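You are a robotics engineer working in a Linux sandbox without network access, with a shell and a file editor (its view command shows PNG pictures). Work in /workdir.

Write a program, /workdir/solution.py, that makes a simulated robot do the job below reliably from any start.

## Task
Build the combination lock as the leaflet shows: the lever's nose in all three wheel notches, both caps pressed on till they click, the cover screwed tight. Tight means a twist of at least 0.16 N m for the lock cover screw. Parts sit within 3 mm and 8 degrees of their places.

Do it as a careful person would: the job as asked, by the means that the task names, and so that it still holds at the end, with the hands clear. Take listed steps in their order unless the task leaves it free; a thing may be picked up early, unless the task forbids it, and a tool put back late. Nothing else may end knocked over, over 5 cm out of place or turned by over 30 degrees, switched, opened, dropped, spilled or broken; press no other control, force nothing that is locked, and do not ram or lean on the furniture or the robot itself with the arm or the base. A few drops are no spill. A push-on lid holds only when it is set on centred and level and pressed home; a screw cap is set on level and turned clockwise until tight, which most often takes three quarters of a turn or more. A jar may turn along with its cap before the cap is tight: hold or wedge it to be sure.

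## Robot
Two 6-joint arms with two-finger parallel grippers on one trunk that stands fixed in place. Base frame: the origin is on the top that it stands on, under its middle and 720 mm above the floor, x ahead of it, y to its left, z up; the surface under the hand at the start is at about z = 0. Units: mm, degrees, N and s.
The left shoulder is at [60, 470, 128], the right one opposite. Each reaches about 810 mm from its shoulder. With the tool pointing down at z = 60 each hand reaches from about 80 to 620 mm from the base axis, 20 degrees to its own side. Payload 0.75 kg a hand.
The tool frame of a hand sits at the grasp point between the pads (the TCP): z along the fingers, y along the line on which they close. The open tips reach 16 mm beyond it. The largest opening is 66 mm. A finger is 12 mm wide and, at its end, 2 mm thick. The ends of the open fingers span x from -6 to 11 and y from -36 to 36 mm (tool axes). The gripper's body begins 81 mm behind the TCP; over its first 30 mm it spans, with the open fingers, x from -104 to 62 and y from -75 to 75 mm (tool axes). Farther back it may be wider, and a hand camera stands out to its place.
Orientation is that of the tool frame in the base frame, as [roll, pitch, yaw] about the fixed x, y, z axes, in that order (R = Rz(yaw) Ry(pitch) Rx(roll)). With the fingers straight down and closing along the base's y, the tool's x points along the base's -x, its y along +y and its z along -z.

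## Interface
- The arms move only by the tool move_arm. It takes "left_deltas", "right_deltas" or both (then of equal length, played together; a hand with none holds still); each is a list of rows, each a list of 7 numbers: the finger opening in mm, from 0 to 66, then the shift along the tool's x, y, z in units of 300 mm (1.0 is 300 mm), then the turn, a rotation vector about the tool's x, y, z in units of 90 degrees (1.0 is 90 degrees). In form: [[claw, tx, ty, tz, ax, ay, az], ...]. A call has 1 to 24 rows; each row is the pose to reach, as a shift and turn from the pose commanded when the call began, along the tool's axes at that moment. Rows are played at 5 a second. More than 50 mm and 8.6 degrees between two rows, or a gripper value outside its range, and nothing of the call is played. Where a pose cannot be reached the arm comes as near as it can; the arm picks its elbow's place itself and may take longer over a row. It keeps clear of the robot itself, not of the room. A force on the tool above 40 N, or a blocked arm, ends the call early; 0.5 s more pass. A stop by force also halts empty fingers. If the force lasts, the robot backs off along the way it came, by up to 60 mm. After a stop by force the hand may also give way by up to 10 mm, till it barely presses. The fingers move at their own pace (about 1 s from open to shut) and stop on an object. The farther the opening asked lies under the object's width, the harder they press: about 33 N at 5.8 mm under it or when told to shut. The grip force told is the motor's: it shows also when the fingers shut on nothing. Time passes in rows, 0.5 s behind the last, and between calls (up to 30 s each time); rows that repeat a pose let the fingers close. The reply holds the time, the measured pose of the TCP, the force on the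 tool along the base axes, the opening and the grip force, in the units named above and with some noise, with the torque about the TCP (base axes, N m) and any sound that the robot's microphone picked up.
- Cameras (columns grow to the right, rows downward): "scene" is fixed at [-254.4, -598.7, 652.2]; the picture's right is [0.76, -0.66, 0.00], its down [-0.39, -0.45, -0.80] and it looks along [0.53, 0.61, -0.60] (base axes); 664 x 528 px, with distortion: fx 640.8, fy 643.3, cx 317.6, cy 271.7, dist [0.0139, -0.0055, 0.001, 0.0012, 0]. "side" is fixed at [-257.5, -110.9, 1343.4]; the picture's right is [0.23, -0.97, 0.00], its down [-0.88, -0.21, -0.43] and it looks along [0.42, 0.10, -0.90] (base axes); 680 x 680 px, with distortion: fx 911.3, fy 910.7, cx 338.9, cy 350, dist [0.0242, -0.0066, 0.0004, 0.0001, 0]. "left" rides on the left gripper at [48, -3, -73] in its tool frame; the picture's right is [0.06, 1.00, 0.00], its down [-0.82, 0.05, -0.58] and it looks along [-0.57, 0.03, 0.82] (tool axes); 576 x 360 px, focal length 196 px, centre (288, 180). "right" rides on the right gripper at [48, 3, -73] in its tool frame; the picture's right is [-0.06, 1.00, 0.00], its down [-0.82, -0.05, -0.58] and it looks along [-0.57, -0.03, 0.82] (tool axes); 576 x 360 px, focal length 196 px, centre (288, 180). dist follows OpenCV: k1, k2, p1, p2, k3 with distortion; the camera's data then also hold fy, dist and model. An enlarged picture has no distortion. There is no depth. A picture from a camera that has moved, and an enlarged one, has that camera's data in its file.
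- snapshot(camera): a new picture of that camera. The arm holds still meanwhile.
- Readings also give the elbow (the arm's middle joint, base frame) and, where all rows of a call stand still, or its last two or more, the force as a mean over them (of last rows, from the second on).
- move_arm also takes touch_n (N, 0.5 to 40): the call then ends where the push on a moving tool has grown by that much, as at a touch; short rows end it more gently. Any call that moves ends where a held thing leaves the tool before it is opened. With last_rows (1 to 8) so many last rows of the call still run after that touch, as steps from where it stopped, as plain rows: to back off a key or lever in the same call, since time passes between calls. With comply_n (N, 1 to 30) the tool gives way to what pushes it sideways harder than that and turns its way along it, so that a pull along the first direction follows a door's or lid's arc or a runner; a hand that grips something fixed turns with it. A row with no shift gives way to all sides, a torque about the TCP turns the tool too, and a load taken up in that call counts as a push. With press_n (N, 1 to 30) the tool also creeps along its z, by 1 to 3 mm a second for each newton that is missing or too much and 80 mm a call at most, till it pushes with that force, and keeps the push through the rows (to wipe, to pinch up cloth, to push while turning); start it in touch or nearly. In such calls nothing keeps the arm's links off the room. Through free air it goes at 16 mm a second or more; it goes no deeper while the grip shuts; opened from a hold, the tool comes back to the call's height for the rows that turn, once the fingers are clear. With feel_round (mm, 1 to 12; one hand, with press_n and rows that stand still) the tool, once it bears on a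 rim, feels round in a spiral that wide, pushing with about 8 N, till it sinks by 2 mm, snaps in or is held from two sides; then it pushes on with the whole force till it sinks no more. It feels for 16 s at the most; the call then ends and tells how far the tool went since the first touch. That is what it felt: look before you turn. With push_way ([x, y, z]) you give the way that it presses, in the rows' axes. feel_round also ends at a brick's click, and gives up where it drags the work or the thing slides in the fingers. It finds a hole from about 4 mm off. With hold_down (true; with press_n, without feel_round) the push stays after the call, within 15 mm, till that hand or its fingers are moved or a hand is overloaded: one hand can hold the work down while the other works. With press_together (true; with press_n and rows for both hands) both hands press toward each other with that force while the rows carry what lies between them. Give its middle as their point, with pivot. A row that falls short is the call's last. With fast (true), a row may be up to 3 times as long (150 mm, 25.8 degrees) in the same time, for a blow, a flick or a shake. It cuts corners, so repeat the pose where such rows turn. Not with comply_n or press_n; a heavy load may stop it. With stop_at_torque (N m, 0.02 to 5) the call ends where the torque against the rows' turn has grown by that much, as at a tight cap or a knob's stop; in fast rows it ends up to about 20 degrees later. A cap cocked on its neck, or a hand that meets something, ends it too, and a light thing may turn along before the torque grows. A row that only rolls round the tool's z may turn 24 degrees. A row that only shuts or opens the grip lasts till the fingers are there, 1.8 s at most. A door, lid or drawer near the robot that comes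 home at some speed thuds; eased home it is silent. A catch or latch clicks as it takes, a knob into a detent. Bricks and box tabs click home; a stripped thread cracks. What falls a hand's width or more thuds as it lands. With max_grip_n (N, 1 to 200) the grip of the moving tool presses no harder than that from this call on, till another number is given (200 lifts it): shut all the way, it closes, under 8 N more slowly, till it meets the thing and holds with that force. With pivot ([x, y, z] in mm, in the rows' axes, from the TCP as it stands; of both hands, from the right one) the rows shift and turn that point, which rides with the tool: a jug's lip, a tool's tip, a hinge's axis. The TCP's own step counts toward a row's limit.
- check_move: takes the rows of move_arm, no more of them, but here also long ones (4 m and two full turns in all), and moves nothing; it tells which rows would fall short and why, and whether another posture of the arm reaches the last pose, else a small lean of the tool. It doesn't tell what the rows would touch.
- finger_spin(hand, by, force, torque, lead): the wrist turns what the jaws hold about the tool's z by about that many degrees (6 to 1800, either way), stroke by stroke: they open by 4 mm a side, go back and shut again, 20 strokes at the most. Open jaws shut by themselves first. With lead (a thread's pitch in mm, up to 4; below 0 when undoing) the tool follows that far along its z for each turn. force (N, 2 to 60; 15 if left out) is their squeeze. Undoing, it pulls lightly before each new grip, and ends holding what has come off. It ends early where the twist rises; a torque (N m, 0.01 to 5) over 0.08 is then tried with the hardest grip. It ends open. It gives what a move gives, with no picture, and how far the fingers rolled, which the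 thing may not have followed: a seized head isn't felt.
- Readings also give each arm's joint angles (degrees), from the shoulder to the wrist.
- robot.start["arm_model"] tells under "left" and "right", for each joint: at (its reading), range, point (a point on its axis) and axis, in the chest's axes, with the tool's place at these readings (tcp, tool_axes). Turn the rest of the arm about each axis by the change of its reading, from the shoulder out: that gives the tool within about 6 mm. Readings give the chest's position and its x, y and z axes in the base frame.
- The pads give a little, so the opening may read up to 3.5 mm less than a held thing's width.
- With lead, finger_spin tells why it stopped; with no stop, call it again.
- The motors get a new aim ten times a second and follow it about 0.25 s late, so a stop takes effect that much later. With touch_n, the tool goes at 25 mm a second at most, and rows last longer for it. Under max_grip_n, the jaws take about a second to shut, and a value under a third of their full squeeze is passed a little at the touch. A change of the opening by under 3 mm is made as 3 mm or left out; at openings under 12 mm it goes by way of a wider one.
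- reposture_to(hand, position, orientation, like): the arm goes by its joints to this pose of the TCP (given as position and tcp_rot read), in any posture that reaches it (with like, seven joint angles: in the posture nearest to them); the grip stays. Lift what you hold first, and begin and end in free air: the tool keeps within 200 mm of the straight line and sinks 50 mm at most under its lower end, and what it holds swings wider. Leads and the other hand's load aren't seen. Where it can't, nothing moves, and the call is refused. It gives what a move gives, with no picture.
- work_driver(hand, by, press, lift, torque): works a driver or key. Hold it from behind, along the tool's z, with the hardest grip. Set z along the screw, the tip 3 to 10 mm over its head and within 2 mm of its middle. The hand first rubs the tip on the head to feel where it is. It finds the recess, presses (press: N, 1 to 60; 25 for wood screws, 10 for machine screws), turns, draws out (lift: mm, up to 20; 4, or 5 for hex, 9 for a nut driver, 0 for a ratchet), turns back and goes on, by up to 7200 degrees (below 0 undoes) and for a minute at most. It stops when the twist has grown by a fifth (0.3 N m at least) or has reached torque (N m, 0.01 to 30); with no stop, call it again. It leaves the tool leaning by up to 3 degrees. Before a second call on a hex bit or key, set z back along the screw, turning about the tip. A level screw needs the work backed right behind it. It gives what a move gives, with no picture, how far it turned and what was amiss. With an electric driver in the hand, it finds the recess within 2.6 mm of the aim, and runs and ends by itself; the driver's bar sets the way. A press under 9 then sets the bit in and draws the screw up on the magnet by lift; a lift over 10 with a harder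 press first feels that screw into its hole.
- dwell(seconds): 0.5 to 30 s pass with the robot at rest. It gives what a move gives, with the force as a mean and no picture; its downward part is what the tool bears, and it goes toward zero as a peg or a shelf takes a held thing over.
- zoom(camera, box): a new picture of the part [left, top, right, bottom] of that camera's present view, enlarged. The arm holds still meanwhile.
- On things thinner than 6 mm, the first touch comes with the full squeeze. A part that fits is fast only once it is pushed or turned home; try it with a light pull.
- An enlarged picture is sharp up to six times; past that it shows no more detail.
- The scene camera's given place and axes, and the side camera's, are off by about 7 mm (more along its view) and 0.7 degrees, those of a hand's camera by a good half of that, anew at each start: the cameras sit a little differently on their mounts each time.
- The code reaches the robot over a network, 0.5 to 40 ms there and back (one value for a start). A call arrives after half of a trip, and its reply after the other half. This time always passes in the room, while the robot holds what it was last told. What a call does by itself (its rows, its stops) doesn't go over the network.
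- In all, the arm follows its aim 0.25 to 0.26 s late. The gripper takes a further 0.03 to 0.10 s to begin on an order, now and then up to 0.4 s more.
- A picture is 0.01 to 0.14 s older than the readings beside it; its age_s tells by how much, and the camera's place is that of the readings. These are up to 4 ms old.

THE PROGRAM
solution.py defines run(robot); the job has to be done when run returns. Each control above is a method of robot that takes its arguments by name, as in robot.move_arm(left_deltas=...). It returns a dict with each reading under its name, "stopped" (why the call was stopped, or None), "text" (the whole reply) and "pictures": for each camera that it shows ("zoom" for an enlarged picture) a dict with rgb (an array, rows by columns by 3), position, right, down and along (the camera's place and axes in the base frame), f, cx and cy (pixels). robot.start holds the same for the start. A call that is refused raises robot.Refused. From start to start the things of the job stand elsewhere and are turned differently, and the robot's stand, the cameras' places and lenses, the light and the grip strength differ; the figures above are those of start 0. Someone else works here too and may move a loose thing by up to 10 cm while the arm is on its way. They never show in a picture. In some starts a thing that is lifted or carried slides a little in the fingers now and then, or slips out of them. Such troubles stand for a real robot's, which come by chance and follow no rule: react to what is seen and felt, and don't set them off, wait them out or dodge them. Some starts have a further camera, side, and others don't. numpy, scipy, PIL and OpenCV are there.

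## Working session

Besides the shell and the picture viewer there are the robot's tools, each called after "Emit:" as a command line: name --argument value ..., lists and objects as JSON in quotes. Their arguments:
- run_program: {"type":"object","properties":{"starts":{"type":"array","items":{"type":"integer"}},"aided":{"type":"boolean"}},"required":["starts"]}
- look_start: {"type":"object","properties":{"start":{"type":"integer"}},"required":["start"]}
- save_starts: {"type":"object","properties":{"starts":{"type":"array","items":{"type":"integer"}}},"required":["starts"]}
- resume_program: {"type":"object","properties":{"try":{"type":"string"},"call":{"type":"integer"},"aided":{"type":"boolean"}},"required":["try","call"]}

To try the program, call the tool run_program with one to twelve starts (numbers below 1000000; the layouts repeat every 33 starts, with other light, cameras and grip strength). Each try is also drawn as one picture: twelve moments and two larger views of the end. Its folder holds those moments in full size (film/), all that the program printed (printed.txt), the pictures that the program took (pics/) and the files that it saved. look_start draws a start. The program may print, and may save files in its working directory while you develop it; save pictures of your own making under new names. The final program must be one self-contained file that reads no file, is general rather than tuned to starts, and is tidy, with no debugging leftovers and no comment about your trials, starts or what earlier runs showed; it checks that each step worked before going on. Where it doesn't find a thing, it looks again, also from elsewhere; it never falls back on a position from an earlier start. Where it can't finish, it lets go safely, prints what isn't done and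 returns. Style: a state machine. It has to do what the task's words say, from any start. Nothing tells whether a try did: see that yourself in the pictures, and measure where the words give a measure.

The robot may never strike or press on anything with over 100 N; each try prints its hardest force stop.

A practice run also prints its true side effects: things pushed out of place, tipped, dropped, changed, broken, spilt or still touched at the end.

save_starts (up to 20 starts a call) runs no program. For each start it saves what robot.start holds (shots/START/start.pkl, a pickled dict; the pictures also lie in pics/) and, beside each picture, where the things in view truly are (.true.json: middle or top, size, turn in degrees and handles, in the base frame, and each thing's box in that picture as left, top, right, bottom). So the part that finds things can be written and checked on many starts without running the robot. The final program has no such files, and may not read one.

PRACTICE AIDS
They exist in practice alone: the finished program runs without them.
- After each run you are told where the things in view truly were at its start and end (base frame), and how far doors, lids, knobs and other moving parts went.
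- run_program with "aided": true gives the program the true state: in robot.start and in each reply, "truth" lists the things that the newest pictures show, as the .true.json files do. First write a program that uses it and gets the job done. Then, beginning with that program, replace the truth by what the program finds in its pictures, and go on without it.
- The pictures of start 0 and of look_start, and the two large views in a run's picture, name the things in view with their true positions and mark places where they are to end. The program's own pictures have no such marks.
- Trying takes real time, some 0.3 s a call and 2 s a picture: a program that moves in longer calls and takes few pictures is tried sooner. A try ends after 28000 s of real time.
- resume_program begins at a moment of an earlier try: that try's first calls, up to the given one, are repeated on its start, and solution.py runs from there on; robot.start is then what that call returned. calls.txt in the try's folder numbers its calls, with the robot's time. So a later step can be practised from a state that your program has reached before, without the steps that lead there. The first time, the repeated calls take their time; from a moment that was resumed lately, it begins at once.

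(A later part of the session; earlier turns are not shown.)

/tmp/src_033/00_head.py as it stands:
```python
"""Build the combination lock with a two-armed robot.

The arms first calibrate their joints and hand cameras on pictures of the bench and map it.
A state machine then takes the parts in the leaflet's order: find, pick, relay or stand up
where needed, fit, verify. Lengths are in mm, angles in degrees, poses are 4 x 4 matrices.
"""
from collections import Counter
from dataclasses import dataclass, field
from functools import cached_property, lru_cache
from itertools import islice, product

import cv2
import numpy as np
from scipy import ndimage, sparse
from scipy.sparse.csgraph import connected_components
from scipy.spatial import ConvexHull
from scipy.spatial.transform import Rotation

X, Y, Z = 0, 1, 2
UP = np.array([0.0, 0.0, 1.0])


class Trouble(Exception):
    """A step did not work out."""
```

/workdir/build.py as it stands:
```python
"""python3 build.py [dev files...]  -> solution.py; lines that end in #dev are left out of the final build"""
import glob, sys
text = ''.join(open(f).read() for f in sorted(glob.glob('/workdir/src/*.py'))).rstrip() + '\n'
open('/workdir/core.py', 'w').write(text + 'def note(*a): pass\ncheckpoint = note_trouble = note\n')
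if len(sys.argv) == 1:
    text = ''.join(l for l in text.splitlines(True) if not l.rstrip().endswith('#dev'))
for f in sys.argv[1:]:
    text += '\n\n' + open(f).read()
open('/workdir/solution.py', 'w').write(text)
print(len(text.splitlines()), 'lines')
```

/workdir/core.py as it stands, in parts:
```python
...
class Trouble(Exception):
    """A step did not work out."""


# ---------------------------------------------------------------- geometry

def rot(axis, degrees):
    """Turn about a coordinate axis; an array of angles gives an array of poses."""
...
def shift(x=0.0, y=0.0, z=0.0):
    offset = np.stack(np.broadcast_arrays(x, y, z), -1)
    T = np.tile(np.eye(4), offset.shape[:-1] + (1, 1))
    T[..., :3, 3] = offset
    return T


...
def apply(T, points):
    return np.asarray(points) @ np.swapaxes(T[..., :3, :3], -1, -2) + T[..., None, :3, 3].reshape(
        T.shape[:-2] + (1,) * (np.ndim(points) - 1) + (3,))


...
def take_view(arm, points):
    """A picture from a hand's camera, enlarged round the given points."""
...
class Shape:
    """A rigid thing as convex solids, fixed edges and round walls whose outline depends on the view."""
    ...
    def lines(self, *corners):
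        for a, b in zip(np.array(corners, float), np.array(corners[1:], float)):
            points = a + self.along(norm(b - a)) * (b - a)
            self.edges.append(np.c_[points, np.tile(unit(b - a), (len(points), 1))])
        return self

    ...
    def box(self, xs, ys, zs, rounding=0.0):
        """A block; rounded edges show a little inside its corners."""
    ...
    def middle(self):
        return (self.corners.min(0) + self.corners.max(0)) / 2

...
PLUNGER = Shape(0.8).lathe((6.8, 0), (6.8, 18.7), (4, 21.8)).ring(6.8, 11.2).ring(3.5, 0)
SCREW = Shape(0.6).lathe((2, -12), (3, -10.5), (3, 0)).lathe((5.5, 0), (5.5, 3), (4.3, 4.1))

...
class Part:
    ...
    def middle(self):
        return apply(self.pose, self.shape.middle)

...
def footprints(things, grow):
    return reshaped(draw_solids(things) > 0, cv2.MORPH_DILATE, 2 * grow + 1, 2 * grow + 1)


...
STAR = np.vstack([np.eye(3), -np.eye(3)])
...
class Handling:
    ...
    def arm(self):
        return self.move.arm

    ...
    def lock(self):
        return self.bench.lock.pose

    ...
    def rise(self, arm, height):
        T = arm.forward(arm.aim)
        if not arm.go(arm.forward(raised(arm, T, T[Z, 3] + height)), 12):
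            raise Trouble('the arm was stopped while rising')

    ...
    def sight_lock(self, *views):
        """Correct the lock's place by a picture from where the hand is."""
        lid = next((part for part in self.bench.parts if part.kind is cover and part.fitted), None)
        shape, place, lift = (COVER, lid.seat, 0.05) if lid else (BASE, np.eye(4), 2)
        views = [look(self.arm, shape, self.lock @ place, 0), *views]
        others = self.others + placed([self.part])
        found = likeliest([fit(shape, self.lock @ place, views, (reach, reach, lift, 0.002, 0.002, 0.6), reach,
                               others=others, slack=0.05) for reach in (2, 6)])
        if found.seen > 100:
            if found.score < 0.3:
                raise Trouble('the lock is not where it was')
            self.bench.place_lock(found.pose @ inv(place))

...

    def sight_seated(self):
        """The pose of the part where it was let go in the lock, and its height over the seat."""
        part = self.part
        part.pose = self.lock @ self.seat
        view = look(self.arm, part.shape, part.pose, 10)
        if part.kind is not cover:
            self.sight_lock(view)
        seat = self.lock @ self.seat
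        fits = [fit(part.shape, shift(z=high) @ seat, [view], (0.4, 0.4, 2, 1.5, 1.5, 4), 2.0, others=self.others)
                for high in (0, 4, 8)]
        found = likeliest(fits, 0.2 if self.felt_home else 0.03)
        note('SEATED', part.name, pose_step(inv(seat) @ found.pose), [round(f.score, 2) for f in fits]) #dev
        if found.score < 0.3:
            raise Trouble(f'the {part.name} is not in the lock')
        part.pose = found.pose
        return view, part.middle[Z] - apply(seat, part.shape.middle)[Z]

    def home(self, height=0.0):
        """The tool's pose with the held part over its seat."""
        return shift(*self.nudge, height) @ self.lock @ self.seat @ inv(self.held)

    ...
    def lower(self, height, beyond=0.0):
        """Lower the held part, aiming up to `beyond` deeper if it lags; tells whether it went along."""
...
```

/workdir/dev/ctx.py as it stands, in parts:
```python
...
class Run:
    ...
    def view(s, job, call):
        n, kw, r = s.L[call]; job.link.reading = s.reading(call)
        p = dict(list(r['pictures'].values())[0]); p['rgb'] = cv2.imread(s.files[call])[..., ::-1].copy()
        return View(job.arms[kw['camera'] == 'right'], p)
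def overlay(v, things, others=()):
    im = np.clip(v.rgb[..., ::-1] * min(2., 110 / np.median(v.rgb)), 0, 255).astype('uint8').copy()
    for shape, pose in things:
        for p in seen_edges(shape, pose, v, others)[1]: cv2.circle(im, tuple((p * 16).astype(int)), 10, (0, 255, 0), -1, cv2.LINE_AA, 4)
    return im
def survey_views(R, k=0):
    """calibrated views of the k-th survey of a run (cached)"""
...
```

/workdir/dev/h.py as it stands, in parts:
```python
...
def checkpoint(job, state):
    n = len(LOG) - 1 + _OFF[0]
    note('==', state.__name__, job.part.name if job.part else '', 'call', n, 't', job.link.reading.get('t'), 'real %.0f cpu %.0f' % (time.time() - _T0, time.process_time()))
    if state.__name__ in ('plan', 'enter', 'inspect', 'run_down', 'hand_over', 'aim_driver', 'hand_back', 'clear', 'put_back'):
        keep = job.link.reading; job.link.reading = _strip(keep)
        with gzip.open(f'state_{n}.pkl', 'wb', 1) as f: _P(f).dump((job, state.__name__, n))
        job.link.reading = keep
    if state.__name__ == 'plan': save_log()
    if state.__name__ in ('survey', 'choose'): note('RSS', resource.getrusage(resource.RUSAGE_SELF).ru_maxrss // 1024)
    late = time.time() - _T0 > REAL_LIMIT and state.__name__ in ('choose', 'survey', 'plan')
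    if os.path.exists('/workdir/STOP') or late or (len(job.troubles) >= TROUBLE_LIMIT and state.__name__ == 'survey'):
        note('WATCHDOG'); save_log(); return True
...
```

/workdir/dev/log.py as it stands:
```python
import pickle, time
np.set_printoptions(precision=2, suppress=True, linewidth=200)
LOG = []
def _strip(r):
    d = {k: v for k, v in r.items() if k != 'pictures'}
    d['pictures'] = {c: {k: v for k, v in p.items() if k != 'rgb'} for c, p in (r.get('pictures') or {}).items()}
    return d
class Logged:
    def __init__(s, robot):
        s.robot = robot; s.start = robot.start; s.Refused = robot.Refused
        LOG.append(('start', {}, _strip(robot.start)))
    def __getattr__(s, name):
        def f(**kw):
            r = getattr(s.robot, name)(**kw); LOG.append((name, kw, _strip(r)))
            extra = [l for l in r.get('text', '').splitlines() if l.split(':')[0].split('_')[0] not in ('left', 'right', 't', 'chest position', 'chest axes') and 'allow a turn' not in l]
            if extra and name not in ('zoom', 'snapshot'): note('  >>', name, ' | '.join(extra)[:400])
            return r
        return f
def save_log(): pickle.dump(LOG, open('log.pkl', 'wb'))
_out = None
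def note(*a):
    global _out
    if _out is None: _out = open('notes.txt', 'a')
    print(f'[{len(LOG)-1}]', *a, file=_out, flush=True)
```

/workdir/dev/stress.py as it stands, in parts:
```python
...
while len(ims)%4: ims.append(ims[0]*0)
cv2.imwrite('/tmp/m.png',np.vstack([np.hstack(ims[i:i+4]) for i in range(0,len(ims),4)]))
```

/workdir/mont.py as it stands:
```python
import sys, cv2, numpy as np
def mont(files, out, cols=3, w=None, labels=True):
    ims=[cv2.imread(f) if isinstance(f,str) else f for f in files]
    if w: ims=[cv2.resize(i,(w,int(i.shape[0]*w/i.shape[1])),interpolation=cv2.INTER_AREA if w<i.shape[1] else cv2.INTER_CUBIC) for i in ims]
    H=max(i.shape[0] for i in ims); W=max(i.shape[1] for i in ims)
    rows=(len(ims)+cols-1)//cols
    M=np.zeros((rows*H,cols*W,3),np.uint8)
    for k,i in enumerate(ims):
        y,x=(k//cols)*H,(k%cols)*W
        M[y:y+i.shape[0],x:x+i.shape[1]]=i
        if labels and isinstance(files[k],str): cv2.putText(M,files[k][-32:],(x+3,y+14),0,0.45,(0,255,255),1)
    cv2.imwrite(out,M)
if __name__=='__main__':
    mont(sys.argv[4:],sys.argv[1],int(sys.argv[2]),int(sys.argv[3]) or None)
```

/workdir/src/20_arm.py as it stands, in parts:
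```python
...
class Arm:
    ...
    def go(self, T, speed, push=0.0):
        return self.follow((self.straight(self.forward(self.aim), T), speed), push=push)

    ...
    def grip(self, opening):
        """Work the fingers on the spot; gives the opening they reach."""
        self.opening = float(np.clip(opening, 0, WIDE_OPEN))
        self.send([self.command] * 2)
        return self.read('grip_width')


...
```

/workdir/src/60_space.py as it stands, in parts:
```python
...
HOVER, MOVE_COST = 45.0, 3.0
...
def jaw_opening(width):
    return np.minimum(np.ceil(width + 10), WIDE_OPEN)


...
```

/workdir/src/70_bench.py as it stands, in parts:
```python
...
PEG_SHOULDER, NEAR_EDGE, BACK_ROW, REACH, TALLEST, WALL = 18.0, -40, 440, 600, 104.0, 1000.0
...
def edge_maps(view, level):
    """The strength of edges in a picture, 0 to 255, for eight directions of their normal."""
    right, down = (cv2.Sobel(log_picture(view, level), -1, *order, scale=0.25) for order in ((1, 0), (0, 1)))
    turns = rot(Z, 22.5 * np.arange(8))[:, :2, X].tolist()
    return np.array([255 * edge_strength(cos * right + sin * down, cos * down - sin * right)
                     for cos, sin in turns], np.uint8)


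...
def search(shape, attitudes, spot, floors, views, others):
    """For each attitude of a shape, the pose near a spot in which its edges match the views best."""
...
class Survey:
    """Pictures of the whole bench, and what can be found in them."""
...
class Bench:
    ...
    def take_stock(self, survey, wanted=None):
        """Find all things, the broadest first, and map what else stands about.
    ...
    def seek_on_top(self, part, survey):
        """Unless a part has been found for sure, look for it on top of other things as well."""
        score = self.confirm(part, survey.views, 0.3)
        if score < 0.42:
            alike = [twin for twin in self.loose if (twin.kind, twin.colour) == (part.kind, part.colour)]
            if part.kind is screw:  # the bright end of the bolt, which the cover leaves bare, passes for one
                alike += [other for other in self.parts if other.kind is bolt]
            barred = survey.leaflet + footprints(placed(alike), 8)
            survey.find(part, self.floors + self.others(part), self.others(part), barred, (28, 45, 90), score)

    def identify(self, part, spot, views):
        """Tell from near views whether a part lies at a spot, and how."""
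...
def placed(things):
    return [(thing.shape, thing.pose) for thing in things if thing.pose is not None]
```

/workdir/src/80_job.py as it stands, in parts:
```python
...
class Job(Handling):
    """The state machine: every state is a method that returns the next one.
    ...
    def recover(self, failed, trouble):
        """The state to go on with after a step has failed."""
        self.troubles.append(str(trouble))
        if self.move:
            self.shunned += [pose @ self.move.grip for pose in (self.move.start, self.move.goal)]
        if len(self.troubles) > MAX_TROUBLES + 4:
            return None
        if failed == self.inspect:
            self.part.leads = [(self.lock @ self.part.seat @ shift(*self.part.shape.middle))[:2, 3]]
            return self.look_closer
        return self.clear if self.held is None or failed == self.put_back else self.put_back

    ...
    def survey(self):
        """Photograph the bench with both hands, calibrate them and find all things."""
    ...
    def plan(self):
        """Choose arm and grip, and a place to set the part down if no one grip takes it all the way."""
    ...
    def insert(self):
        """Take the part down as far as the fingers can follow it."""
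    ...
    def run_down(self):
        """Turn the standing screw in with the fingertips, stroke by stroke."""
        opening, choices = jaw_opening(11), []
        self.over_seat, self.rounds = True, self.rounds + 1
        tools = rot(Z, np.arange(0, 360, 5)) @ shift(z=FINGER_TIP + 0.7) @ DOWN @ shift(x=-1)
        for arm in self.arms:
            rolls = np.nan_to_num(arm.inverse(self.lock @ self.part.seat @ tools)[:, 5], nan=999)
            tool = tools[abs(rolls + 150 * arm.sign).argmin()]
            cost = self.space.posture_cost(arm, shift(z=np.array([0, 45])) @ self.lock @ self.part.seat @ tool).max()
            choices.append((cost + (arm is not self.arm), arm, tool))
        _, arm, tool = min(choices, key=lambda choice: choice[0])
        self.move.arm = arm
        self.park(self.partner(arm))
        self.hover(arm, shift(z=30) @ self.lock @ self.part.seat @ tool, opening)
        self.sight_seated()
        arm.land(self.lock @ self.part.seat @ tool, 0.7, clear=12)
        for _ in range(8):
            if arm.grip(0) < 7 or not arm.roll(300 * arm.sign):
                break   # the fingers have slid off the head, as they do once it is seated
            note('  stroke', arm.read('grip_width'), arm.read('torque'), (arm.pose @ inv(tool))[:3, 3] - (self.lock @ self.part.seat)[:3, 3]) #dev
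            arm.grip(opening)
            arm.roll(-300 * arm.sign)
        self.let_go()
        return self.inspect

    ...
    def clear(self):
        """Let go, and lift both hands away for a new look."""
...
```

```bash
cd /workdir; sed -n 31,66p src/50_parts.py | grep -n "NEIGH\|LEAFLET\|PEG\b" ; cat > /tmp/p2.py <<'EOF'
import sys; sys.path.insert(0,'/workdir')
from dev.ed import sub, cut
sub('src/00_head.py',
('''    """A step did not work out."""
''','''    """A step did not work out."""


class Strayed(Trouble):
    """A part is not where it was let go in the lock."""
'''))
sub('src/50_parts.py',
('''SCREW = Shape(0.6)''','''BOLT_END = Shape(1.5).box((94, 101), (-12, 12), (30, 47.5))  # in the lock's frame: what the cover leaves bare
SCREW = Shape(0.6)'''))
sub('src/70_bench.py',
('''            alike = [twin for twin in self.loose if (twin.kind, twin.colour) == (part.kind, part.colour)]
            if part.kind is screw:  # the bright end of the bolt, which the cover leaves bare, passes for one
                alike += [other for other in self.parts if other.kind is bolt]
            barred = survey.leaflet + footprints(placed(alike), 8)
''','''            alike = placed([twin for twin in self.loose if (twin.kind, twin.colour) == (part.kind, part.colour)])
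            if part.kind is screw:  # the bright end of the bolt passes for one
                alike.append((BOLT_END, self.lock.pose))
            barred = survey.leaflet + footprints(alike, 10)
'''))
sub('src/75_handling.py',
('def sight_seated(self):','def sight_seated(self, least=0.3):'),
('''        if found.score < 0.3:
            raise Trouble(f'the {part.name} is not in the lock')''','''        if found.score < least:
            raise Strayed(f'the {part.name} is not in the lock')'''))
sub('src/80_job.py',
('''        if failed == self.inspect:
            self.part.leads''','''        if isinstance(trouble, Strayed):
            self.over_seat = False
            self.part.leads'''),
('''        self.sight_seated()
        arm.land''','''        self.sight_seated(0.5 if self.rounds == 1 else 0.3)     # before its first turns it may have toppled
        arm.land'''))
EOF
./py /tmp/p2.py; python3 build.py dev/log.py dev/h.py; cat > /tmp/e6.py <<'EOF'
import sys; sys.path.insert(0,'/workdir')
from dev.ctx import *
import core
np.set_printoptions(precision=2, suppress=True, linewidth=200)
def pr(*a):
    if a[0]=='FOUND': print('FOUND',a[1],a[2][:4],np.round(a[3],1) if a[3] is not None else None)
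    elif a[0] in ('PLAN','CLOSER'): print(*[np.round(x,1) if isinstance(x,np.ndarray) else x for x in a])
core.note = pr
for run,ks in eval(sys.argv[1]):
  R = Run(run)
  for k in ks:
    _, views = survey_views(R,k)
    arms=_.arms
    begin=[n for n,l in R.notes if l.startswith('== survey')][k]
    job=R.job(begin); 
    for a,b in zip(job.arms,arms): a.offset,a.mount,a.stand=b.offset,b.mount,b.stand
    t=time.time(); print('---',run,k,job.part.name)
    job.bench.take_stock(Survey(views), job.part); edge_maps.cache_clear()
    print('took',round(time.time()-t), 'pose', None if job.part.pose is None else job.part.middle.round(), 'leads', np.round(job.part.leads).tolist())
    job.park=lambda arm: None; job.tries.clear(); job.looked_closer=False; t=time.time()
    try: print(job.plan().__name__, round(time.time()-t))
    except Trouble as e: print(e)
EOF
(./py -W ignore /tmp/e6.py "[('033_start38',[1,2,3]),('033_start56',[3])]" > /tmp/o1.txt 2>&1 &) ; ./py -W ignore /tmp/e6.py "[('033_start49',[1,2,3]),('033_start53',[2,3])]" > /tmp/o2.txt 2>&1; cat /tmp/o2.txt /tmp/o1.txt
```

```text
26:PEG = Shape(5.0).lathe((10, 0), (10, 18)).lathe((5, 18), (5, 25))
27:NEIGHBOURS = Shape(200.0).box((490, 1200), (-70, 600), (0, 125))     # the next kit, some of it grey like the bench
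28:LEAFLET = Shape(200.0)
30:    LEAFLET.box((16 * slab - 8, 300), (-232, 232), (0, 26 * (slab + 1)))
2389 lines
--- 033_start49 1 lever
FOUND lever [(-15, 122, 0.57, 0.54)] [ -20.5  121.6   -0.4   -0.     0.  -107.3]
FOUND lever cap [(383, 14, 0.8, 0.39), (440, 746, 0.12, 0.0), (-32, 556, 0.11, 0.0), (361, 746, 0.08, 0.0)] [376.   14.8   8.   -1.2  90.    1.2]
FOUND screw 1 [(-33, 626, 0.44, 0.22), (88, 114, 0.34, 0.41), (428, 747, 0.26, 0.0), (93, 124, 0.25, 0.41)] [ 89.4 117.1   5.1  70.5  50.7 -90.2]
FOUND screw 2 [(-33, 626, 0.44, 0.22), (428, 747, 0.26, 0.0), (-35, 624, 0.25, 0.21), (-27, 591, 0.23, 0.0)] [ 308.8 -113.2    5.3  -10.9   75.5   13.9]
took 29 pose [-23. 113.  11.] leads [[-23.0, 113.0]]
PLAN lever left 14.1 [134.3 -32.6   1.2] tilts [25, 25] [102.   1. 136.   9.  18. -14.] [ 75.  27.  95.  27.  43. -63.] pt [ 9.   0.  24.6]
approach 4
--- 033_start49 2 lever
FOUND lever [(-26, 119, 0.73, 0.49), (420, 491, 0.16, 0.03), (360, 628, 0.15, 0.02), (416, 496, 0.11, 0.02)] [ -20.5  122.1    0.    -0.     0.  -108.8]
FOUND lever cap [(383, 16, 0.8, 0.43), (180, 481, 0.12, 0.0), (291, 744, 0.09, 0.0), (-21, 79, 0.08, 0.0)] [376.5  15.8   8.   -0.8  90.    0.8]
FOUND screw 1 [(90, 115, 0.38, 0.41), (309, -112, 0.27, 0.35), (94, 126, 0.27, 0.41), (-38, 632, 0.18, 0.2)] [ 89.7 118.    5.2  70.3  50.8 -90. ]
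FOUND screw 2 [(309, -112, 0.27, 0.35), (-38, 632, 0.18, 0.2), (-36, 613, 0.14, 0.2), (205, 528, 0.14, 0.01)] [ 309.2 -112.4    4.6  -10.2   75.5   13.1]
took 45 pose [-23. 114.  12.] leads [[-23.0, 114.0]]
PLAN lever left 7.1 [122.6  14.3  24.2] tilts [5, 5] [107.  13. 115.  -6.  52. -89.] [ 83.  32.  83.  -3.  69. -36.] pt [ 4.5 -8.5  1.3]
approach 5
--- 033_start49 3 lever
FOUND lever [(-23, 121, 0.64, 0.53)] [ -21.   121.1   -0.6   -0.     0.  -109. ]
FOUND lever cap [(382, 15, 0.76, 0.41), (318, 118, 0.1, 0.0), (356, 10, 0.06, 0.0), (398, 503, 0.05, 0.0)] [375.   14.5   7.7   0.6  90.   -0.6]
FOUND screw 1 [(90, 114, 0.26, 0.33), (242, 745, 0.22, 0.14), (120, 748, 0.22, 0.0), (308, -113, 0.18, 0.35)] [ 307.8 -113.2    5.2  -10.2   75.5   13. ]
FOUND screw 2 [(90, 114, 0.26, 0.33), (242, 745, 0.22, 0.14), (120, 748, 0.22, 0.0), (-24, 744, 0.18, 0.2)] [ 89.1 116.5   5.6  72.5  49.1 -92.8]
took 38 pose [-24. 113.  11.] leads [[-24.0, 113.0]]
PLAN lever left 6.7 [122.6  14.3  24.2] tilts [5, 5] [107.  13. 115.  -6.  52. -89.] [ 83.  32.  83.  -3.  69. -36.] pt [ 4.5 -8.5  1.3]
approach 6
--- 033_start53 2 screw 2
FOUND screw 2 [(218, -307, 0.31, 0.4), (287, -257, 0.21, 0.0), (365, -196, 0.2, 0.06), (-44, 72, 0.17, 0.0)] [ 218.1 -304.7    5.2   60.9   57.6  -78. ]
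FOUND screw 2 [(592, -150, 0.58, 0.0), (551, -206, 0.54, 0.0), (67, -64, 0.47, 0.0), (27, -86, 0.45, 0.0)] [ 251.1   -3.1   88.    -0.  -180.    -0. ]
took 28 pose [251.  -3.  92.] leads [[218.0, -301.0], [251.0, -3.0], [592.0, -150.0], [551.0, -206.0], [67.0, -64.0]]
PLAN screw 2 left 29.4 [131.7  57.    7.8] tilts [45, 17] [51. 29. 84. 48. 70. 77.] [ 84.  14. 116. -12.  36.  33.] pt [-0.7  0.  18.5]
approach 15
--- 033_start53 3 screw 2
FOUND screw 2 [(217, -308, 0.25, 0.41), (-31, -237, 0.17, 0.0), (287, -255, 0.17, 0.0), (365, -196, 0.15, 0.06)] [ 218.  -304.5    5.4   59.9   58.2  -76.7]
FOUND screw 2 [(251, -5, 0.5, 0.32), (533, -183, 0.38, 0.0), (508, -115, 0.38, 0.0), (509, 256, 0.31, 0.0)] [ 218.1 -304.4    5.4   60.3   57.9  -77.2]
took 30 pose [ 218. -301.    4.] leads [[218.0, -301.0], [250.0, 1.0], [302.0, -55.0], [533.0, -183.0], [508.0, -115.0]]
PLAN screw 2 right 13.7 [93.8 90.   7. ] tilts [9, 9] [ 52.  -2. 138.  -7.  51. -31.] [ 90.  50.  52.  -9.  78. -88.] pt [ 2.   0.  12.4]
approach 11
--- 033_start38 1 screw 2
FOUND screw 2 [(-25, -61, 0.16, 0.27), (300, -315, 0.15, 0.41), (204, 211, 0.15, 0.02), (266, 317, 0.15, 0.01)] [ 298.2 -316.     5.    -4.7   75.9    6. ]
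FOUND screw 2 [(301, -45, 0.5, 0.0), (60, -67, 0.49, 0.0), (526, -184, 0.42, 0.0), (246, -10, 0.41, 0.33)] [ 298.2 -316.1    5.    -4.3   75.9    5.5]
took 35 pose [ 294. -317.    4.] leads [[294.0, -317.0], [-25.0, -61.0], [243.0, -7.0], [301.0, -45.0], [310.0, -19.0], [60.0, -67.0]]
PLAN screw 2 right 19.1 [93.8 90.   7. ] tilts [29, 0] [ 49.  14. 120. -21.  68. -28.] [87. 50. 50. -0. 80. -3.] pt [ 0.5 -3.9 13.2]
approach 14
--- 033_start38 2 screw 2
FOUND screw 2 [(297, -314, 0.19, 0.37), (-25, 73, 0.18, 0.0), (-35, -244, 0.18, 0.0), (-25, -244, 0.16, 0.0)] [ 297.1 -316.3    4.7   -5.4   75.9    6.9]
FOUND screw 2 [(58, -63, 0.5, 0.0), (243, -8, 0.41, 0.37), (479, 32, 0.4, 0.0), (19, -82, 0.36, 0.0)] [ 297.1 -316.4    4.5   -5.2   75.9    6.7]
took 30 pose [ 293. -317.    4.] leads [[293.0, -317.0], [-19.0, 66.0], [243.0, -8.0], [58.0, -63.0], [479.0, 32.0], [19.0, -82.0]]
PLAN screw 2 right 19.1 [93.8 90.   7. ] tilts [29, 0] [ 49.  14. 121. -22.  68. -29.] [87. 50. 50. -1. 80. -3.] pt [ 0.5 -3.9 13.2]
approach 14
--- 033_start38 3 screw 2
FOUND screw 2 [(275, -261, 0.15, 0.0), (297, -313, 0.14, 0.42), (266, 318, 0.13, 0.03), (340, 348, 0.12, 0.01)] [ 298.  -316.1    5.1   -5.4   75.9    6.9]
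FOUND screw 2 [(244, -10, 0.49, 0.36), (524, -219, 0.48, 0.0), (480, -20, 0.46, 0.0), (498, -154, 0.43, 0.0)] [ 298.  -316.1    5.1   -5.3   75.9    6.8]
took 28 pose [ 294. -317.    4.] leads [[294.0, -317.0], [294.0, -317.0], [244.0, -7.0], [524.0, -219.0], [480.0, -20.0], [498.0, -154.0]]
PLAN screw 2 right 18.6 [93.8 90.   7. ] tilts [29, 0] [ 49.  14. 121. -22.  67. -29.] [87. 50. 51. -0. 79. -3.] pt [ 0.5 -3.9 12.4]
approach 12
--- 033_start56 3 plunger
FOUND screw 2 [(398, -198, 0.24, 0.4), (294, -40, 0.16, 0.0), (165, -59, 0.15, 0.09), (231, -118, 0.14, 0.0)] [ 399.  -198.2    5.4   93.    28.1 -119.1]
took 18 pose [63. 30. 11.] leads []
PLAN plunger right 10.7 [110.    0.    1.5] tilts [30, 30] [78. 41. 74. 31. 75. 67.] [72. 38. 79. 30. 75. 61.] pt [-2.   0.  18.3]
approach 4
```

```bash
cd /workdir; cat > /tmp/p3.py <<'EOF'
import sys; sys.path.insert(0,'/workdir')
from dev.ed import sub, cut
sub('src/70_bench.py',
('''            if part.kind is screw:  # the bright end of the bolt passes for one
                alike.append((BOLT_END, self.lock.pose))
''','''            if part.kind is screw:  # a fitted screw or the bright end of the bolt would pass for it
                alike += [(BOLT_END, self.lock.pose), *(thing for thing in self.assembly if thing[0] is SCREW)]
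'''))
EOF
./py /tmp/p3.py; python3 build.py dev/log.py dev/h.py; cat > /tmp/e7.py <<'EOF'
import sys; sys.path.insert(0,'/workdir')
from dev.ctx import *
import core,re
np.set_printoptions(precision=2, suppress=True, linewidth=200)
core.note = lambda *a: print('  ',*[np.round(x,1) if isinstance(x,np.ndarray) else x for x in a]) if a[0]=='CLOSER' else None
for run in sys.argv[1:]:
  R = Run(run)
  for n,l in R.lines('^CLOSER'):
    b=max(m for m,t in R.notes if t.startswith('== look_closer') and m<n)
    job=R.job(b); calls=[i for i in range(b+1,n+1) if i in R.files]
    spot=np.array([float(x) for x in re.search(r'\[(.*?)\]',l)[1].split()])
    part=next(p for p in job.bench.parts+[job.bench.driver] if l.startswith('CLOSER '+p.name+' ['))
    part.pose=None
    views=[R.view(job,i) for i in calls]; print(run,n,l[:110]); t=time.time()
    print('   ->',job.bench.identify(part,spot,views), round(time.time()-t))
EOF
(./py -W ignore /tmp/e7.py 033_start38 033_start56 033_start57 > /tmp/o1.txt 2>&1 &) ; ./py -W ignore /tmp/e7.py 033_start53 033_start49 033_start60 > /tmp/o2.txt 2>&1; sleep 20; cat /tmp/o1.txt /tmp/o2.txt
```

```text
2389 lines
Still running in the background as job /tmp/bash_jobs.1000/503faac7e5bd (pid 20214).
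```

```bash
cat /tmp/o1.txt /tmp/o2.txt; ps aux | grep e7 | head
```

```text
033_start38 504 CLOSER screw 2 [380. 328.] 3 0.26 [ 380.13  320.62    2.55 -122.59  -57.81   96.52]
   CLOSER screw 2 [380. 328.] 3 0.28 [369.5 340.5   6.1  -8.2  71.2  12. ]
   -> False 9
033_start38 512 CLOSER screw 2 [ 572. -206.] 3 0.0 False
   CLOSER screw 2 [ 572. -206.] 3 0.0 False
   -> False 5
033_start38 520 CLOSER screw 2 [ 584. -234.] 3 0.12 [ 597.89 -232.57    3.97    0.78   65.49  -22.4 ]
   CLOSER screw 2 [ 584. -234.] 3 0.12 [ 597.4 -233.8    4.5   -0.6   66.5  -22.3]
   -> False 6
033_start38 527 CLOSER screw 2 [ 306. -307.] 3 0.3 [ 299.92 -315.47    2.67  -32.93   89.13  -15.3 ]
   CLOSER screw 2 [ 306. -307.] 3 0.52 [ 298.4 -316.2    5.8   -5.    75.9    6.4]
   -> True 8
033_start38 534 CLOSER screw 2 [431. -21.] 3 0.0 False
   CLOSER screw 2 [431. -21.] 3 0.0 False
   -> False 5
033_start38 636 CLOSER screw 2 [276. -25.] 3 0.43 [280.76 -25.49  27.85  -6.02  75.83   7.7 ]
   CLOSER screw 2 [276. -25.] 3 0.56 [ 286.3  -25.1   26.8 -103.9    0.2  145.9]
   -> True 25
033_start56 267 CLOSER post cap [127.   5.] 3 0.0 False
   CLOSER post cap [127.   5.] 3 0.08 [ 156.4  -11.7   10.1  122.1   10.6 -122.1]
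   -> False 5
033_start56 274 CLOSER post cap [127.   5.] 3 0.0 False
   CLOSER post cap [127.   5.] 3 0.08 [ 156.4   -8.9   10.1  121.5   11.7 -121.5]
   -> False 5
033_start56 399 CLOSER post cap [190. -64.] 3 0.45 [ 196.94  -59.29   20.55  110.26   29.81 -110.23]
   CLOSER post cap [190. -64.] 3 0.45 [ 196.9  -59.3   20.6  110.3   29.8 -110.2]
   -> True 6
033_start56 555 CLOSER bolt [214.  37.] 3 0.67 [213.32  52.18  18.59  29.99  32.1  -87.79]
   CLOSER bolt [214.  37.] 3 0.67 [213.3  52.2  18.6  30.   32.1 -87.8]
   -> True 39
033_start57 209 CLOSER spacer 3 [424. 321.] 3 0.68 [420.71 321.46  17.89   0.    -0.    -0.  ]
   CLOSER spacer 3 [424. 321.] 3 0.68 [420.7 321.4  17.9   0.   -0.   -0. ]
   -> True 0
033_start57 525 CLOSER screw 2 [309. 105.] 3 0.31 [306.81 106.65  83.03   0.43 170.92 -19.38]
   CLOSER screw 2 [309. 105.] 3 0.57 [281.8  94.4  89.6  75.1  46.9 -96.1]
   -> True 15
033_start57 630 CLOSER screw 2 [269. -21.] 3 0.53 [274.45 -24.4   26.5   58.52 116.96 -56.58]
   CLOSER screw 2 [269. -21.] 3 0.51 [274.2 -24.3  25.9  57.9 116.5 -56.6]
   -> True 24
agent    20363  0.0  0.0   3616  2228 ?        R    10:12   0:00 grep e7
```

```bash
cd /workdir; grep -h "CLOSER" runs/033_start{53,49,60}/notes.txt | cut -c1-60; sed -n 1,22p src/40_shape.py; sleep 60; cat /tmp/o2.txt
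```

```text
[629] CLOSER screw 2 [ 243. -278.] 3 0.22 [ 251.81 -281.37  
[635] CLOSER screw 2 [ 248. -282.] 3 0.24 [ 256.03 -284.89  
[641] CLOSER screw 2 [ 245. -282.] 3 0.2 [ 254.79 -284.54   
[648] CLOSER screw 2 [327. -72.] 3 0.0 False
[654] CLOSER screw 2 [ 221. -204.] 3 0.16 [ 221.12 -209.99  
[758] CLOSER screw 2 [289. -18.] 3 0.52 [ 290.    -22.24   3
[292] CLOSER lever [ 40. 182.] 3 0.0 False
[298] CLOSER lever [ 41. 183.] 3 0.0 False
[401] CLOSER lever [253. 284.] 3 0.2 [259.42 293.86  35.13  
[408] CLOSER lever [415. 296.] 3 0.16 [405.47 294.65  71.73 
[414] CLOSER lever [249. 287.] 3 0.21 [236.46 288.43  34.95 
[420] CLOSER lever [160. 295.] 3 0.0 False
[529] CLOSER lever [422. 297.] 3 0.15 [416.3  311.38  88.23 
[535] CLOSER lever [161. 295.] 3 0.0 False
[541] CLOSER lever [308. 208.] 3 0.21 [315.01 207.41  35.87 
[549] CLOSER lever [ 292. -280.] 3 0.35 [ 307.95 -296.32   1
[658] CLOSER lever [266. 301.] 3 0.29 [265.47 286.07  26.15 
[665] CLOSER lever [420. 296.] 3 0.15 [415.64 309.3   87.69 
[671] CLOSER lever [161. 295.] 3 0.13 [155.9  292.96  -0.59 
[678] CLOSER lever [273. 296.] 3 0.34 [269.   289.26  35.04 
[684] CLOSER lever [254. 295.] 3 0.2 [236.13 288.07  35.28  
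[487] CLOSER screw 1 [245.  -2.] 3 0.36 [245.88  -0.5   80.1
[591] CLOSER screw 1 [331.  10.] 3 0.0 False
[600] CLOSER screw 1 [174. -58.] 3 0.57 [175.36 -56.96   5.3
[702] CLOSER screw 2 [88. 88.] 3 0.51 [ 90.62  91.73   5.16 
# ---------------------------------------------------------------- shapes and how they are fitted to pictures

class Shape:
    """A rigid thing as convex solids, fixed edges and round walls whose outline depends on the view."""

    def __init__(self, spacing):
        self.spacing, self.edges, self.walls, self.solids = spacing, [], [], []

    def along(self, length):
        count = int(np.clip(np.ceil(length / self.spacing), 2, 48))
        return (np.arange(count)[:, None] + 0.5) / count

    def lines(self, *corners):
        for a, b in zip(np.array(corners, float), np.array(corners[1:], float)):
            points = a + self.along(norm(b - a)) * (b - a)
            self.edges.append(np.c_[points, np.tile(unit(b - a), (len(points), 1))])
        return self

    def ring(self, radius, z, at=(0, 0), gap=0.0):
        """A level circle, open by `gap` degrees to either side of the x axis."""
        angle = np.radians(gap + (360 - 2 * gap) * self.along(max(2 * np.pi * radius, 16 * self.spacing)))
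        cos, sin, zero = np.cos(angle), np.sin(angle), 0 * angle
```

```bash
cd /workdir; kill -- -$(cat /tmp/bash_jobs.1000/503faac7e5bd/pid); grep -n "def grain" -A3 src/40_shape.py; (./py -u -W ignore /tmp/e7.py 033_start53 > /tmp/o1.txt 2>&1 &) ; timeout 200 ./py -u -W ignore /tmp/e7.py 033_start60 > /tmp/o2.txt 2>&1; sleep 25; cat /tmp/o1.txt /tmp/o2.txt
cat > /tmp/e8.py <<'EOF'
import sys; sys.path.insert(0,'/workdir')
from dev.ctx import *
R=Run('033_start57'); job=R.job(516)
ims=[]
for i in [c for c in R.files if 505<=c<=525]:
    v=R.view(job,i); im=overlay(v,[]); im=cv2.resize(im,(480,360)); cv2.putText(im,str(i),(5,20),0,.7,(0,255,255),2); ims.append(im)
while len(ims)%4: ims.append(0*ims[0])
cv2.imwrite('/tmp/m.png',np.vstack([np.hstack(ims[k:k+4]) for k in range(0,len(ims),4)]))
EOF
./py -W ignore /tmp/e8.py
```

```text
74:    def grain(self):
75-        """The step in which its place is searched."""
76-        return max(1.3, min(self.radius / 14, self.breadth / 10))
77-
033_start53 629 CLOSER screw 2 [ 243. -278.] 3 0.22 [ 251.81 -281.37    4.72  -60.57   57.78   77.53]
   CLOSER screw 2 [ 243. -278.] 3 0.59 [ 217.5 -305.2    4.9   59.    58.8  -75.5]
   -> True 13
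033_start53 635 CLOSER screw 2 [ 248. -282.] 3 0.24 [ 256.03 -284.89   11.27  -29.51   78.16  118.26]
   CLOSER screw 2 [ 248. -282.] 3 0.24 [ 256.1 -284.9   11.2  -29.5   78.4  118.3]
   -> False 12
033_start53 641 CLOSER screw 2 [ 245. -282.] 3 0.2 [ 254.79 -284.54   13.81  -59.35   58.55   75.98]
   CLOSER screw 2 [ 245. -282.] 3 0.2 [ 254.4 -284.6   13.8  -60.7   57.7   77.7]
   -> False 12
033_start53 648 CLOSER screw 2 [327. -72.] 3 0.0 False
   CLOSER screw 2 [327. -72.] 3 0.11 [329.2 -97.1   4.8  58.5  59.1 -74.9]
   -> False 8
033_start53 654 CLOSER screw 2 [ 221. -204.] 3 0.16 [ 221.12 -209.99    4.48   -0.23   75.99    0.3 ]
033_start60 487 CLOSER screw 1 [245.  -2.] 3 0.36 [245.88  -0.5   80.19  45.71  47.61 -91.14]
   CLOSER screw 1 [245.  -2.] 3 0.43 [241.6   0.5  26.   -0.3  76.    0.4]
   -> False 18
033_start60 591 CLOSER screw 1 [331.  10.] 3 0.0 False
   CLOSER screw 1 [331.  10.] 3 0.21 [314.9  28.5  90.8 -58.8  30.4  99.5]
   -> False 2
033_start60 600 CLOSER screw 1 [174. -58.] 3 0.57 [175.36 -56.96   5.33 -91.58  29.83 117.26]
   CLOSER screw 1 [174. -58.] 3 0.57 [175.4 -57.    5.3 -91.6  29.8 117.3]
   -> True 1
033_start60 702 CLOSER screw 2 [88. 88.] 3 0.51 [ 90.62  91.73   5.16 -37.77  69.19  48.34]
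   CLOSER screw 2 [88. 88.] 3 0.51 [ 90.6  91.7   5.2 -37.8  69.2  48.3]
   -> True 1
```

View /tmp/m.png

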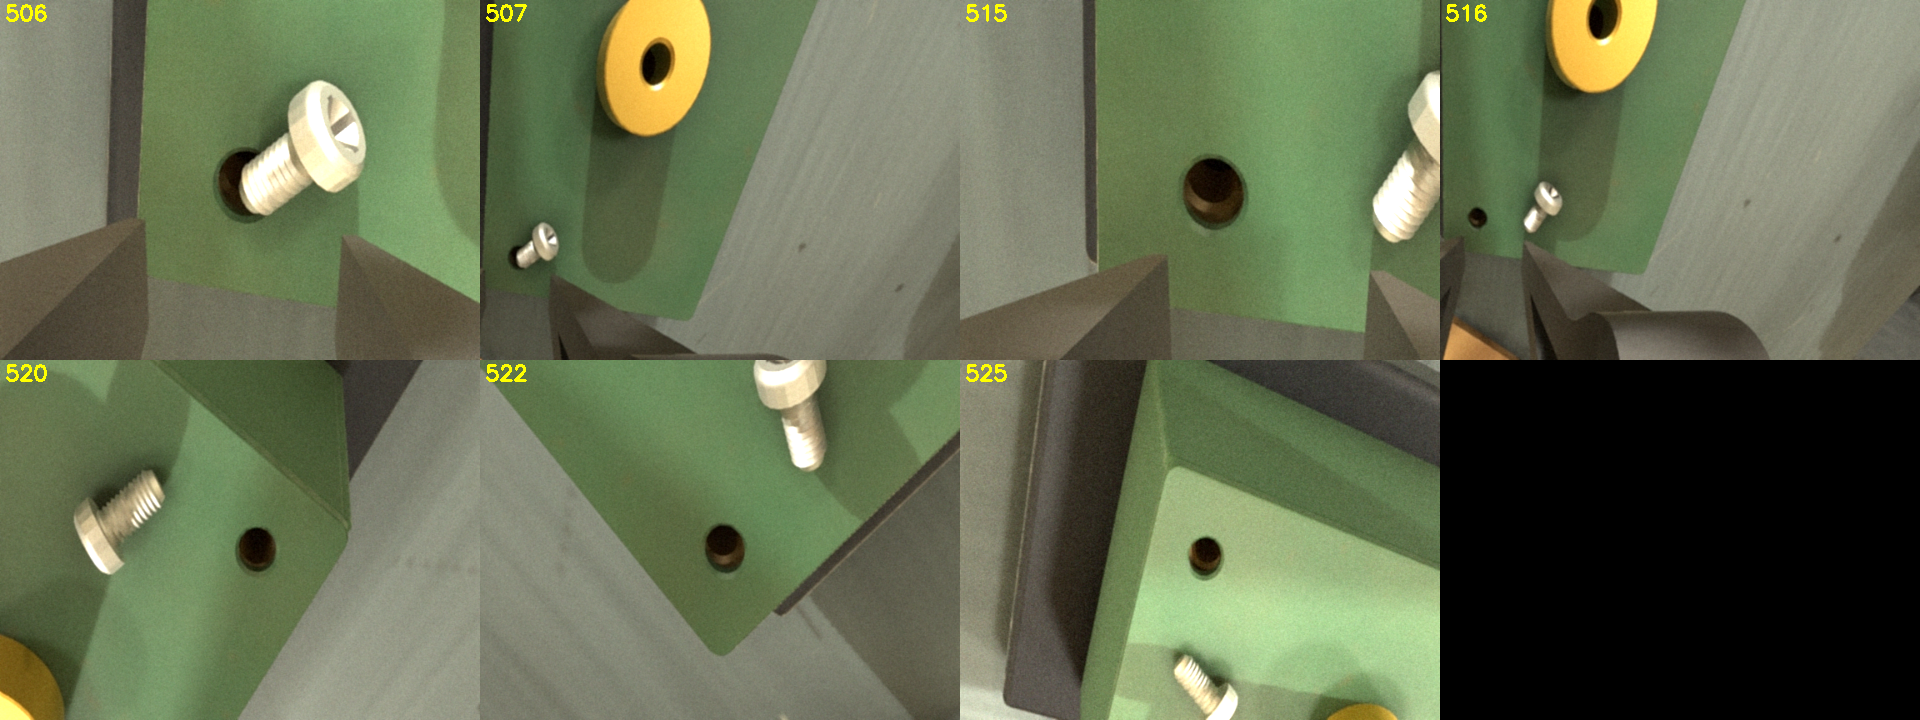

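```bash
cd /workdir
cat > dev/e8.py <<'EOF'

def tell(job, tag):
    head = apply(job.lock @ job.part.seat, (0, 0, 8))
    take_view(job.arm, head + 18 * STAR)
    r = job.link.robot.last
    t = [x for x in r.get('truth', []) if 'screw' in x.get('name', '')]
    note('TELL', tag, 'h', round(job.height(), 1) if job.held is not None else None, t)
_getattr = Logged.__getattr__
def _ga(s, name):
    f = _getattr(s, name)
    def g(**kw):
        s.last = f(**kw); return s.last
    return g
Logged.__getattr__ = _ga
def push_in(self):
    self.nudge = np.zeros(2)
    note('SEAT', (self.lock @ self.part.seat)[:3, 3])
    tell(self, 'entered')
    for height in self.part.drop - np.array([2, 5, 8, 11]):
        self.lower(height)
        tell(self, 'pushed')
        if self.height() > height + 5:
            break
    if VARIANT == 'wiggle':
        stuck = self.height()
        for x, y in ((1.5, 0), (0, 1.5), (-1.5, 0), (0, -1.5), (0, 0)):
            self.arm.go(shift(x, y) @ self.home(stuck - 6), 2); tell(self, f'wiggle {x} {y}')
    self.arm.go(self.home(self.height() - 1), 3)
    tell(self, 'relaxed')
    self.held = None
    self.arm.grip(jaw_opening(self.move.width)); tell(self, 'opened')
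    self.rise(self.arm, HOVER); tell(self, 'risen')
    return self.run_down if GO_ON else None
Job.push_in = push_in
RESUME, FIRST, VARIANT, GO_ON = '033_start57/state_496.pkl', 'enter', '', False
EOF
python3 build.py dev/log.py dev/h.py dev/e8.py; sed -n 495,499p runs/033_start57/calls.txt | cut -c1-150
```

```text
2426 lines
495 953.6 s zoom
496 953.6 s zoom
497 956.0 s move_arm
498 957.4 s move_arm
499 958.5 s move_arm
```

Emit:
resume_program --try "033_start57" --call 496 --aided true

```text
start 57: the program crashed; ended at 964 s after 13 calls; force stops 0; side effects: none; picture: runs/035_start57/film.png
truly, at the start (base frame, mm): brass lock wheel middle [349.0, 351.0, 21.0], turned -84.0 degrees; wheel spacer middle [425.0, 323.0, 20.0], turned -119.0 degrees; steel lock wheel middle [231.0, 313.0, 21.0], turned -179.0 degrees; wheel spacer middle [397.0, 272.0, 20.0], turned -119.0 degrees; copper lock wheel middle [274.0, 392.0, 21.0], turned -49.0 degrees; wheel spacer middle [369.0, 222.0, 20.0], turned -119.0 degrees; drive disc middle [305.0, 272.0, 21.0], turned -119.0 degrees; lock bolt middle [107.0, 32.0, 18.0], turned 73.0 degrees; lock lever middle [122.0, -93.0, 12.0], turned 11.0 degrees; relock spring middle [238.0, -148.0, 18.0], turned 119.0 degrees; relock plunger middle [163.0, -41.0, 11.0], turned 41.0 degrees; lock cover middle [441.0, 48.0, 39.0], turned -68.0 degrees; post cap middle [149.0, -270.0, 6.0], turned 39.0 degrees; lever cap middle [170.0, -200.0, 6.0], turned -165.0 degrees; lock cover screw middle [537.0, -217.0, 4.0], turned -23.0 degrees; lock cover screw middle [480.0, -152.0, 4.0], turned -109.0 degrees
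truly, at the end (base frame, mm): brass lock wheel middle [278.0, 72.0, 37.0], turned -91.0 degrees; wheel spacer middle [278.0, 72.0, 59.0], turned -166.0 degrees; steel lock wheel middle [278.0, 72.0, 45.0], turned -91.0 degrees; wheel spacer middle [278.0, 73.0, 50.0], turned -164.0 degrees; copper lock wheel middle [278.0, 73.0, 54.0], turned -90.0 degrees; wheel spacer middle [278.0, 72.0, 41.0], turned -151.0 degrees; drive disc middle [278.0, 72.0, 64.0], turned -150.0 degrees; lock bolt middle [278.0, 4.0, 47.0], turned -89.0 degrees; lock lever middle [277.0, 34.0, 46.0], turned -90.0 degrees; relock spring middle [310.0, 37.0, 37.0], turned 31.0 degrees; relock plunger middle [309.0, 36.0, 56.0], turned 176.0 degrees; lock cover middle [278.0, 51.0, 62.0], turned -90.0 degrees; post cap middle [278.0, 72.0, 74.0], turned -95.0 degrees; lever cap middle [277.0, 26.0, 64.0], turned 91.0 degrees; lock cover screw middle [247.0, -4.0, 82.0], turned -143.0 degrees; lock cover screw middle [310.0, 106.0, 87.0], turned 104.0 degrees
Traceback (most recent call last):
  File "solution.py", line 2383, in run
    job.space = job.bench.space(job.part); job.run(getattr(job, FIRST or name))
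                                           ~~~~~~~^^^^^^^^^^^^^^^^^^^^^^^^^^^^^
  File "solution.py", line 1863, in run
    self.report()
    ~~~~~~~~~~~^^
  File "solution.py", line 1891, in report
    print(f'Not done: {", ".join(undone)}. The last trouble: {self.troubles[-1]}.')
                                                              ~~~~~~~~~~~~~^^^^
IndexError: list index out of range
```

```bash
cd /workdir; cut -c1-420 runs/035_start57/notes.txt; ls runs/035_start57/pics | head -20; python3 mont.py /tmp/m.png 4 480 runs/035_start57/pics/*zoom*.png
```

```text
[0] == enter screw 2 call 496 t 953.6 real 1457 cpu 2
[1]   land [ 0.03 -0.18  0.48] [ 0.02 -0.04 -0.04 -0.    0.01  0.05]
[2]   push 7.0 0 [-0.25 -0.3   1.17] [1.9, -0.8, 4.7] 9.4
[2] == push_in screw 2 call 498 t 957.3 real 1464 cpu 2
[2] SEAT [308.45 105.33  83.79]
[3] TELL entered h 8.2 [{'name': 'lock cover screw', 'centre': [247.0, -4.0, 82.0], 'size': [11.0, 11.0, 16.0], 'yaw': -143.0, 'tilt': 0, 'foot_top_z': [74.0, 90.0]}, {'name': 'lock cover screw', 'centre': [310.0, 107.0, 89.0], 'size': [11.0, 11.0, 16.0], 'yaw': 55.0, 'tilt': 0, 'foot_top_z': [81.0, 97.0]}]
[4]   push 4 0 [-0.24 -0.3   4.17] [1.7, -0.6, 7.5] 9.4
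[5] TELL pushed h 8.2 [{'name': 'lock cover screw', 'centre': [247.0, -4.0, 82.0], 'size': [11.0, 11.0, 16.0], 'yaw': -143.0, 'tilt': 0, 'foot_top_z': [74.0, 90.0]}, {'name': 'lock cover screw', 'centre': [310.0, 106.0, 89.0], 'size': [11.0, 11.0, 16.0], 'yaw': 55.0, 'tilt': 0, 'foot_top_z': [81.0, 97.0]}]
[6]   push 1 0 [-0.12 -0.31  7.09] [2.2, 0.2, 13.5] 9.4
[7] TELL pushed h 8.2 [{'name': 'lock cover screw', 'centre': [247.0, -4.0, 82.0], 'size': [11.0, 11.0, 16.0], 'yaw': -143.0, 'tilt': 0, 'foot_top_z': [74.0, 90.0]}, {'name': 'lock cover screw', 'centre': [310.0, 106.0, 89.0], 'size': [11.0, 11.0, 16.0], 'yaw': 55.0, 'tilt': 1, 'foot_top_z': [80.0, 97.0]}]
[9] TELL relaxed h 9.0 [{'name': 'lock cover screw', 'centre': [247.0, -4.0, 82.0], 'size': [11.0, 11.0, 16.0], 'yaw': -143.0, 'tilt': 0, 'foot_top_z': [74.0, 90.0]}, {'name': 'lock cover screw', 'centre': [310.0, 108.0, 90.0], 'size': [11.0, 11.0, 16.0], 'yaw': 55.0, 'tilt': 1, 'foot_top_z': [82.0, 98.0]}]
[11] TELL opened h None [{'name': 'lock cover screw', 'centre': [247.0, -4.0, 82.0], 'size': [11.0, 11.0, 16.0], 'yaw': -143.0, 'tilt': 0, 'foot_top_z': [74.0, 90.0]}, {'name': 'lock cover screw', 'centre': [310.0, 106.0, 87.0], 'size': [11.0, 11.0, 16.0], 'yaw': 104.0, 'tilt': 0, 'foot_top_z': [79.0, 95.0]}]
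[13] TELL risen h None [{'name': 'lock cover screw', 'centre': [247.0, -4.0, 82.0], 'size': [11.0, 11.0, 16.0], 'yaw': -143.0, 'tilt': 0, 'foot_top_z': [74.0, 90.0]}, {'name': 'lock cover screw', 'centre': [310.0, 106.0, 87.0], 'size': [11.0, 11.0, 16.0], 'yaw': 104.0, 'tilt': 0, 'foot_top_z': [79.0, 95.0]}]
549_zoom.json
549_zoom.png
552_zoom.json
552_zoom.png
554_zoom.json
554_zoom.png
556_zoom.json
556_zoom.png
558_zoom.json
558_zoom.png
560_zoom.json
560_zoom.png
562_zoom.json
562_zoom.png
```

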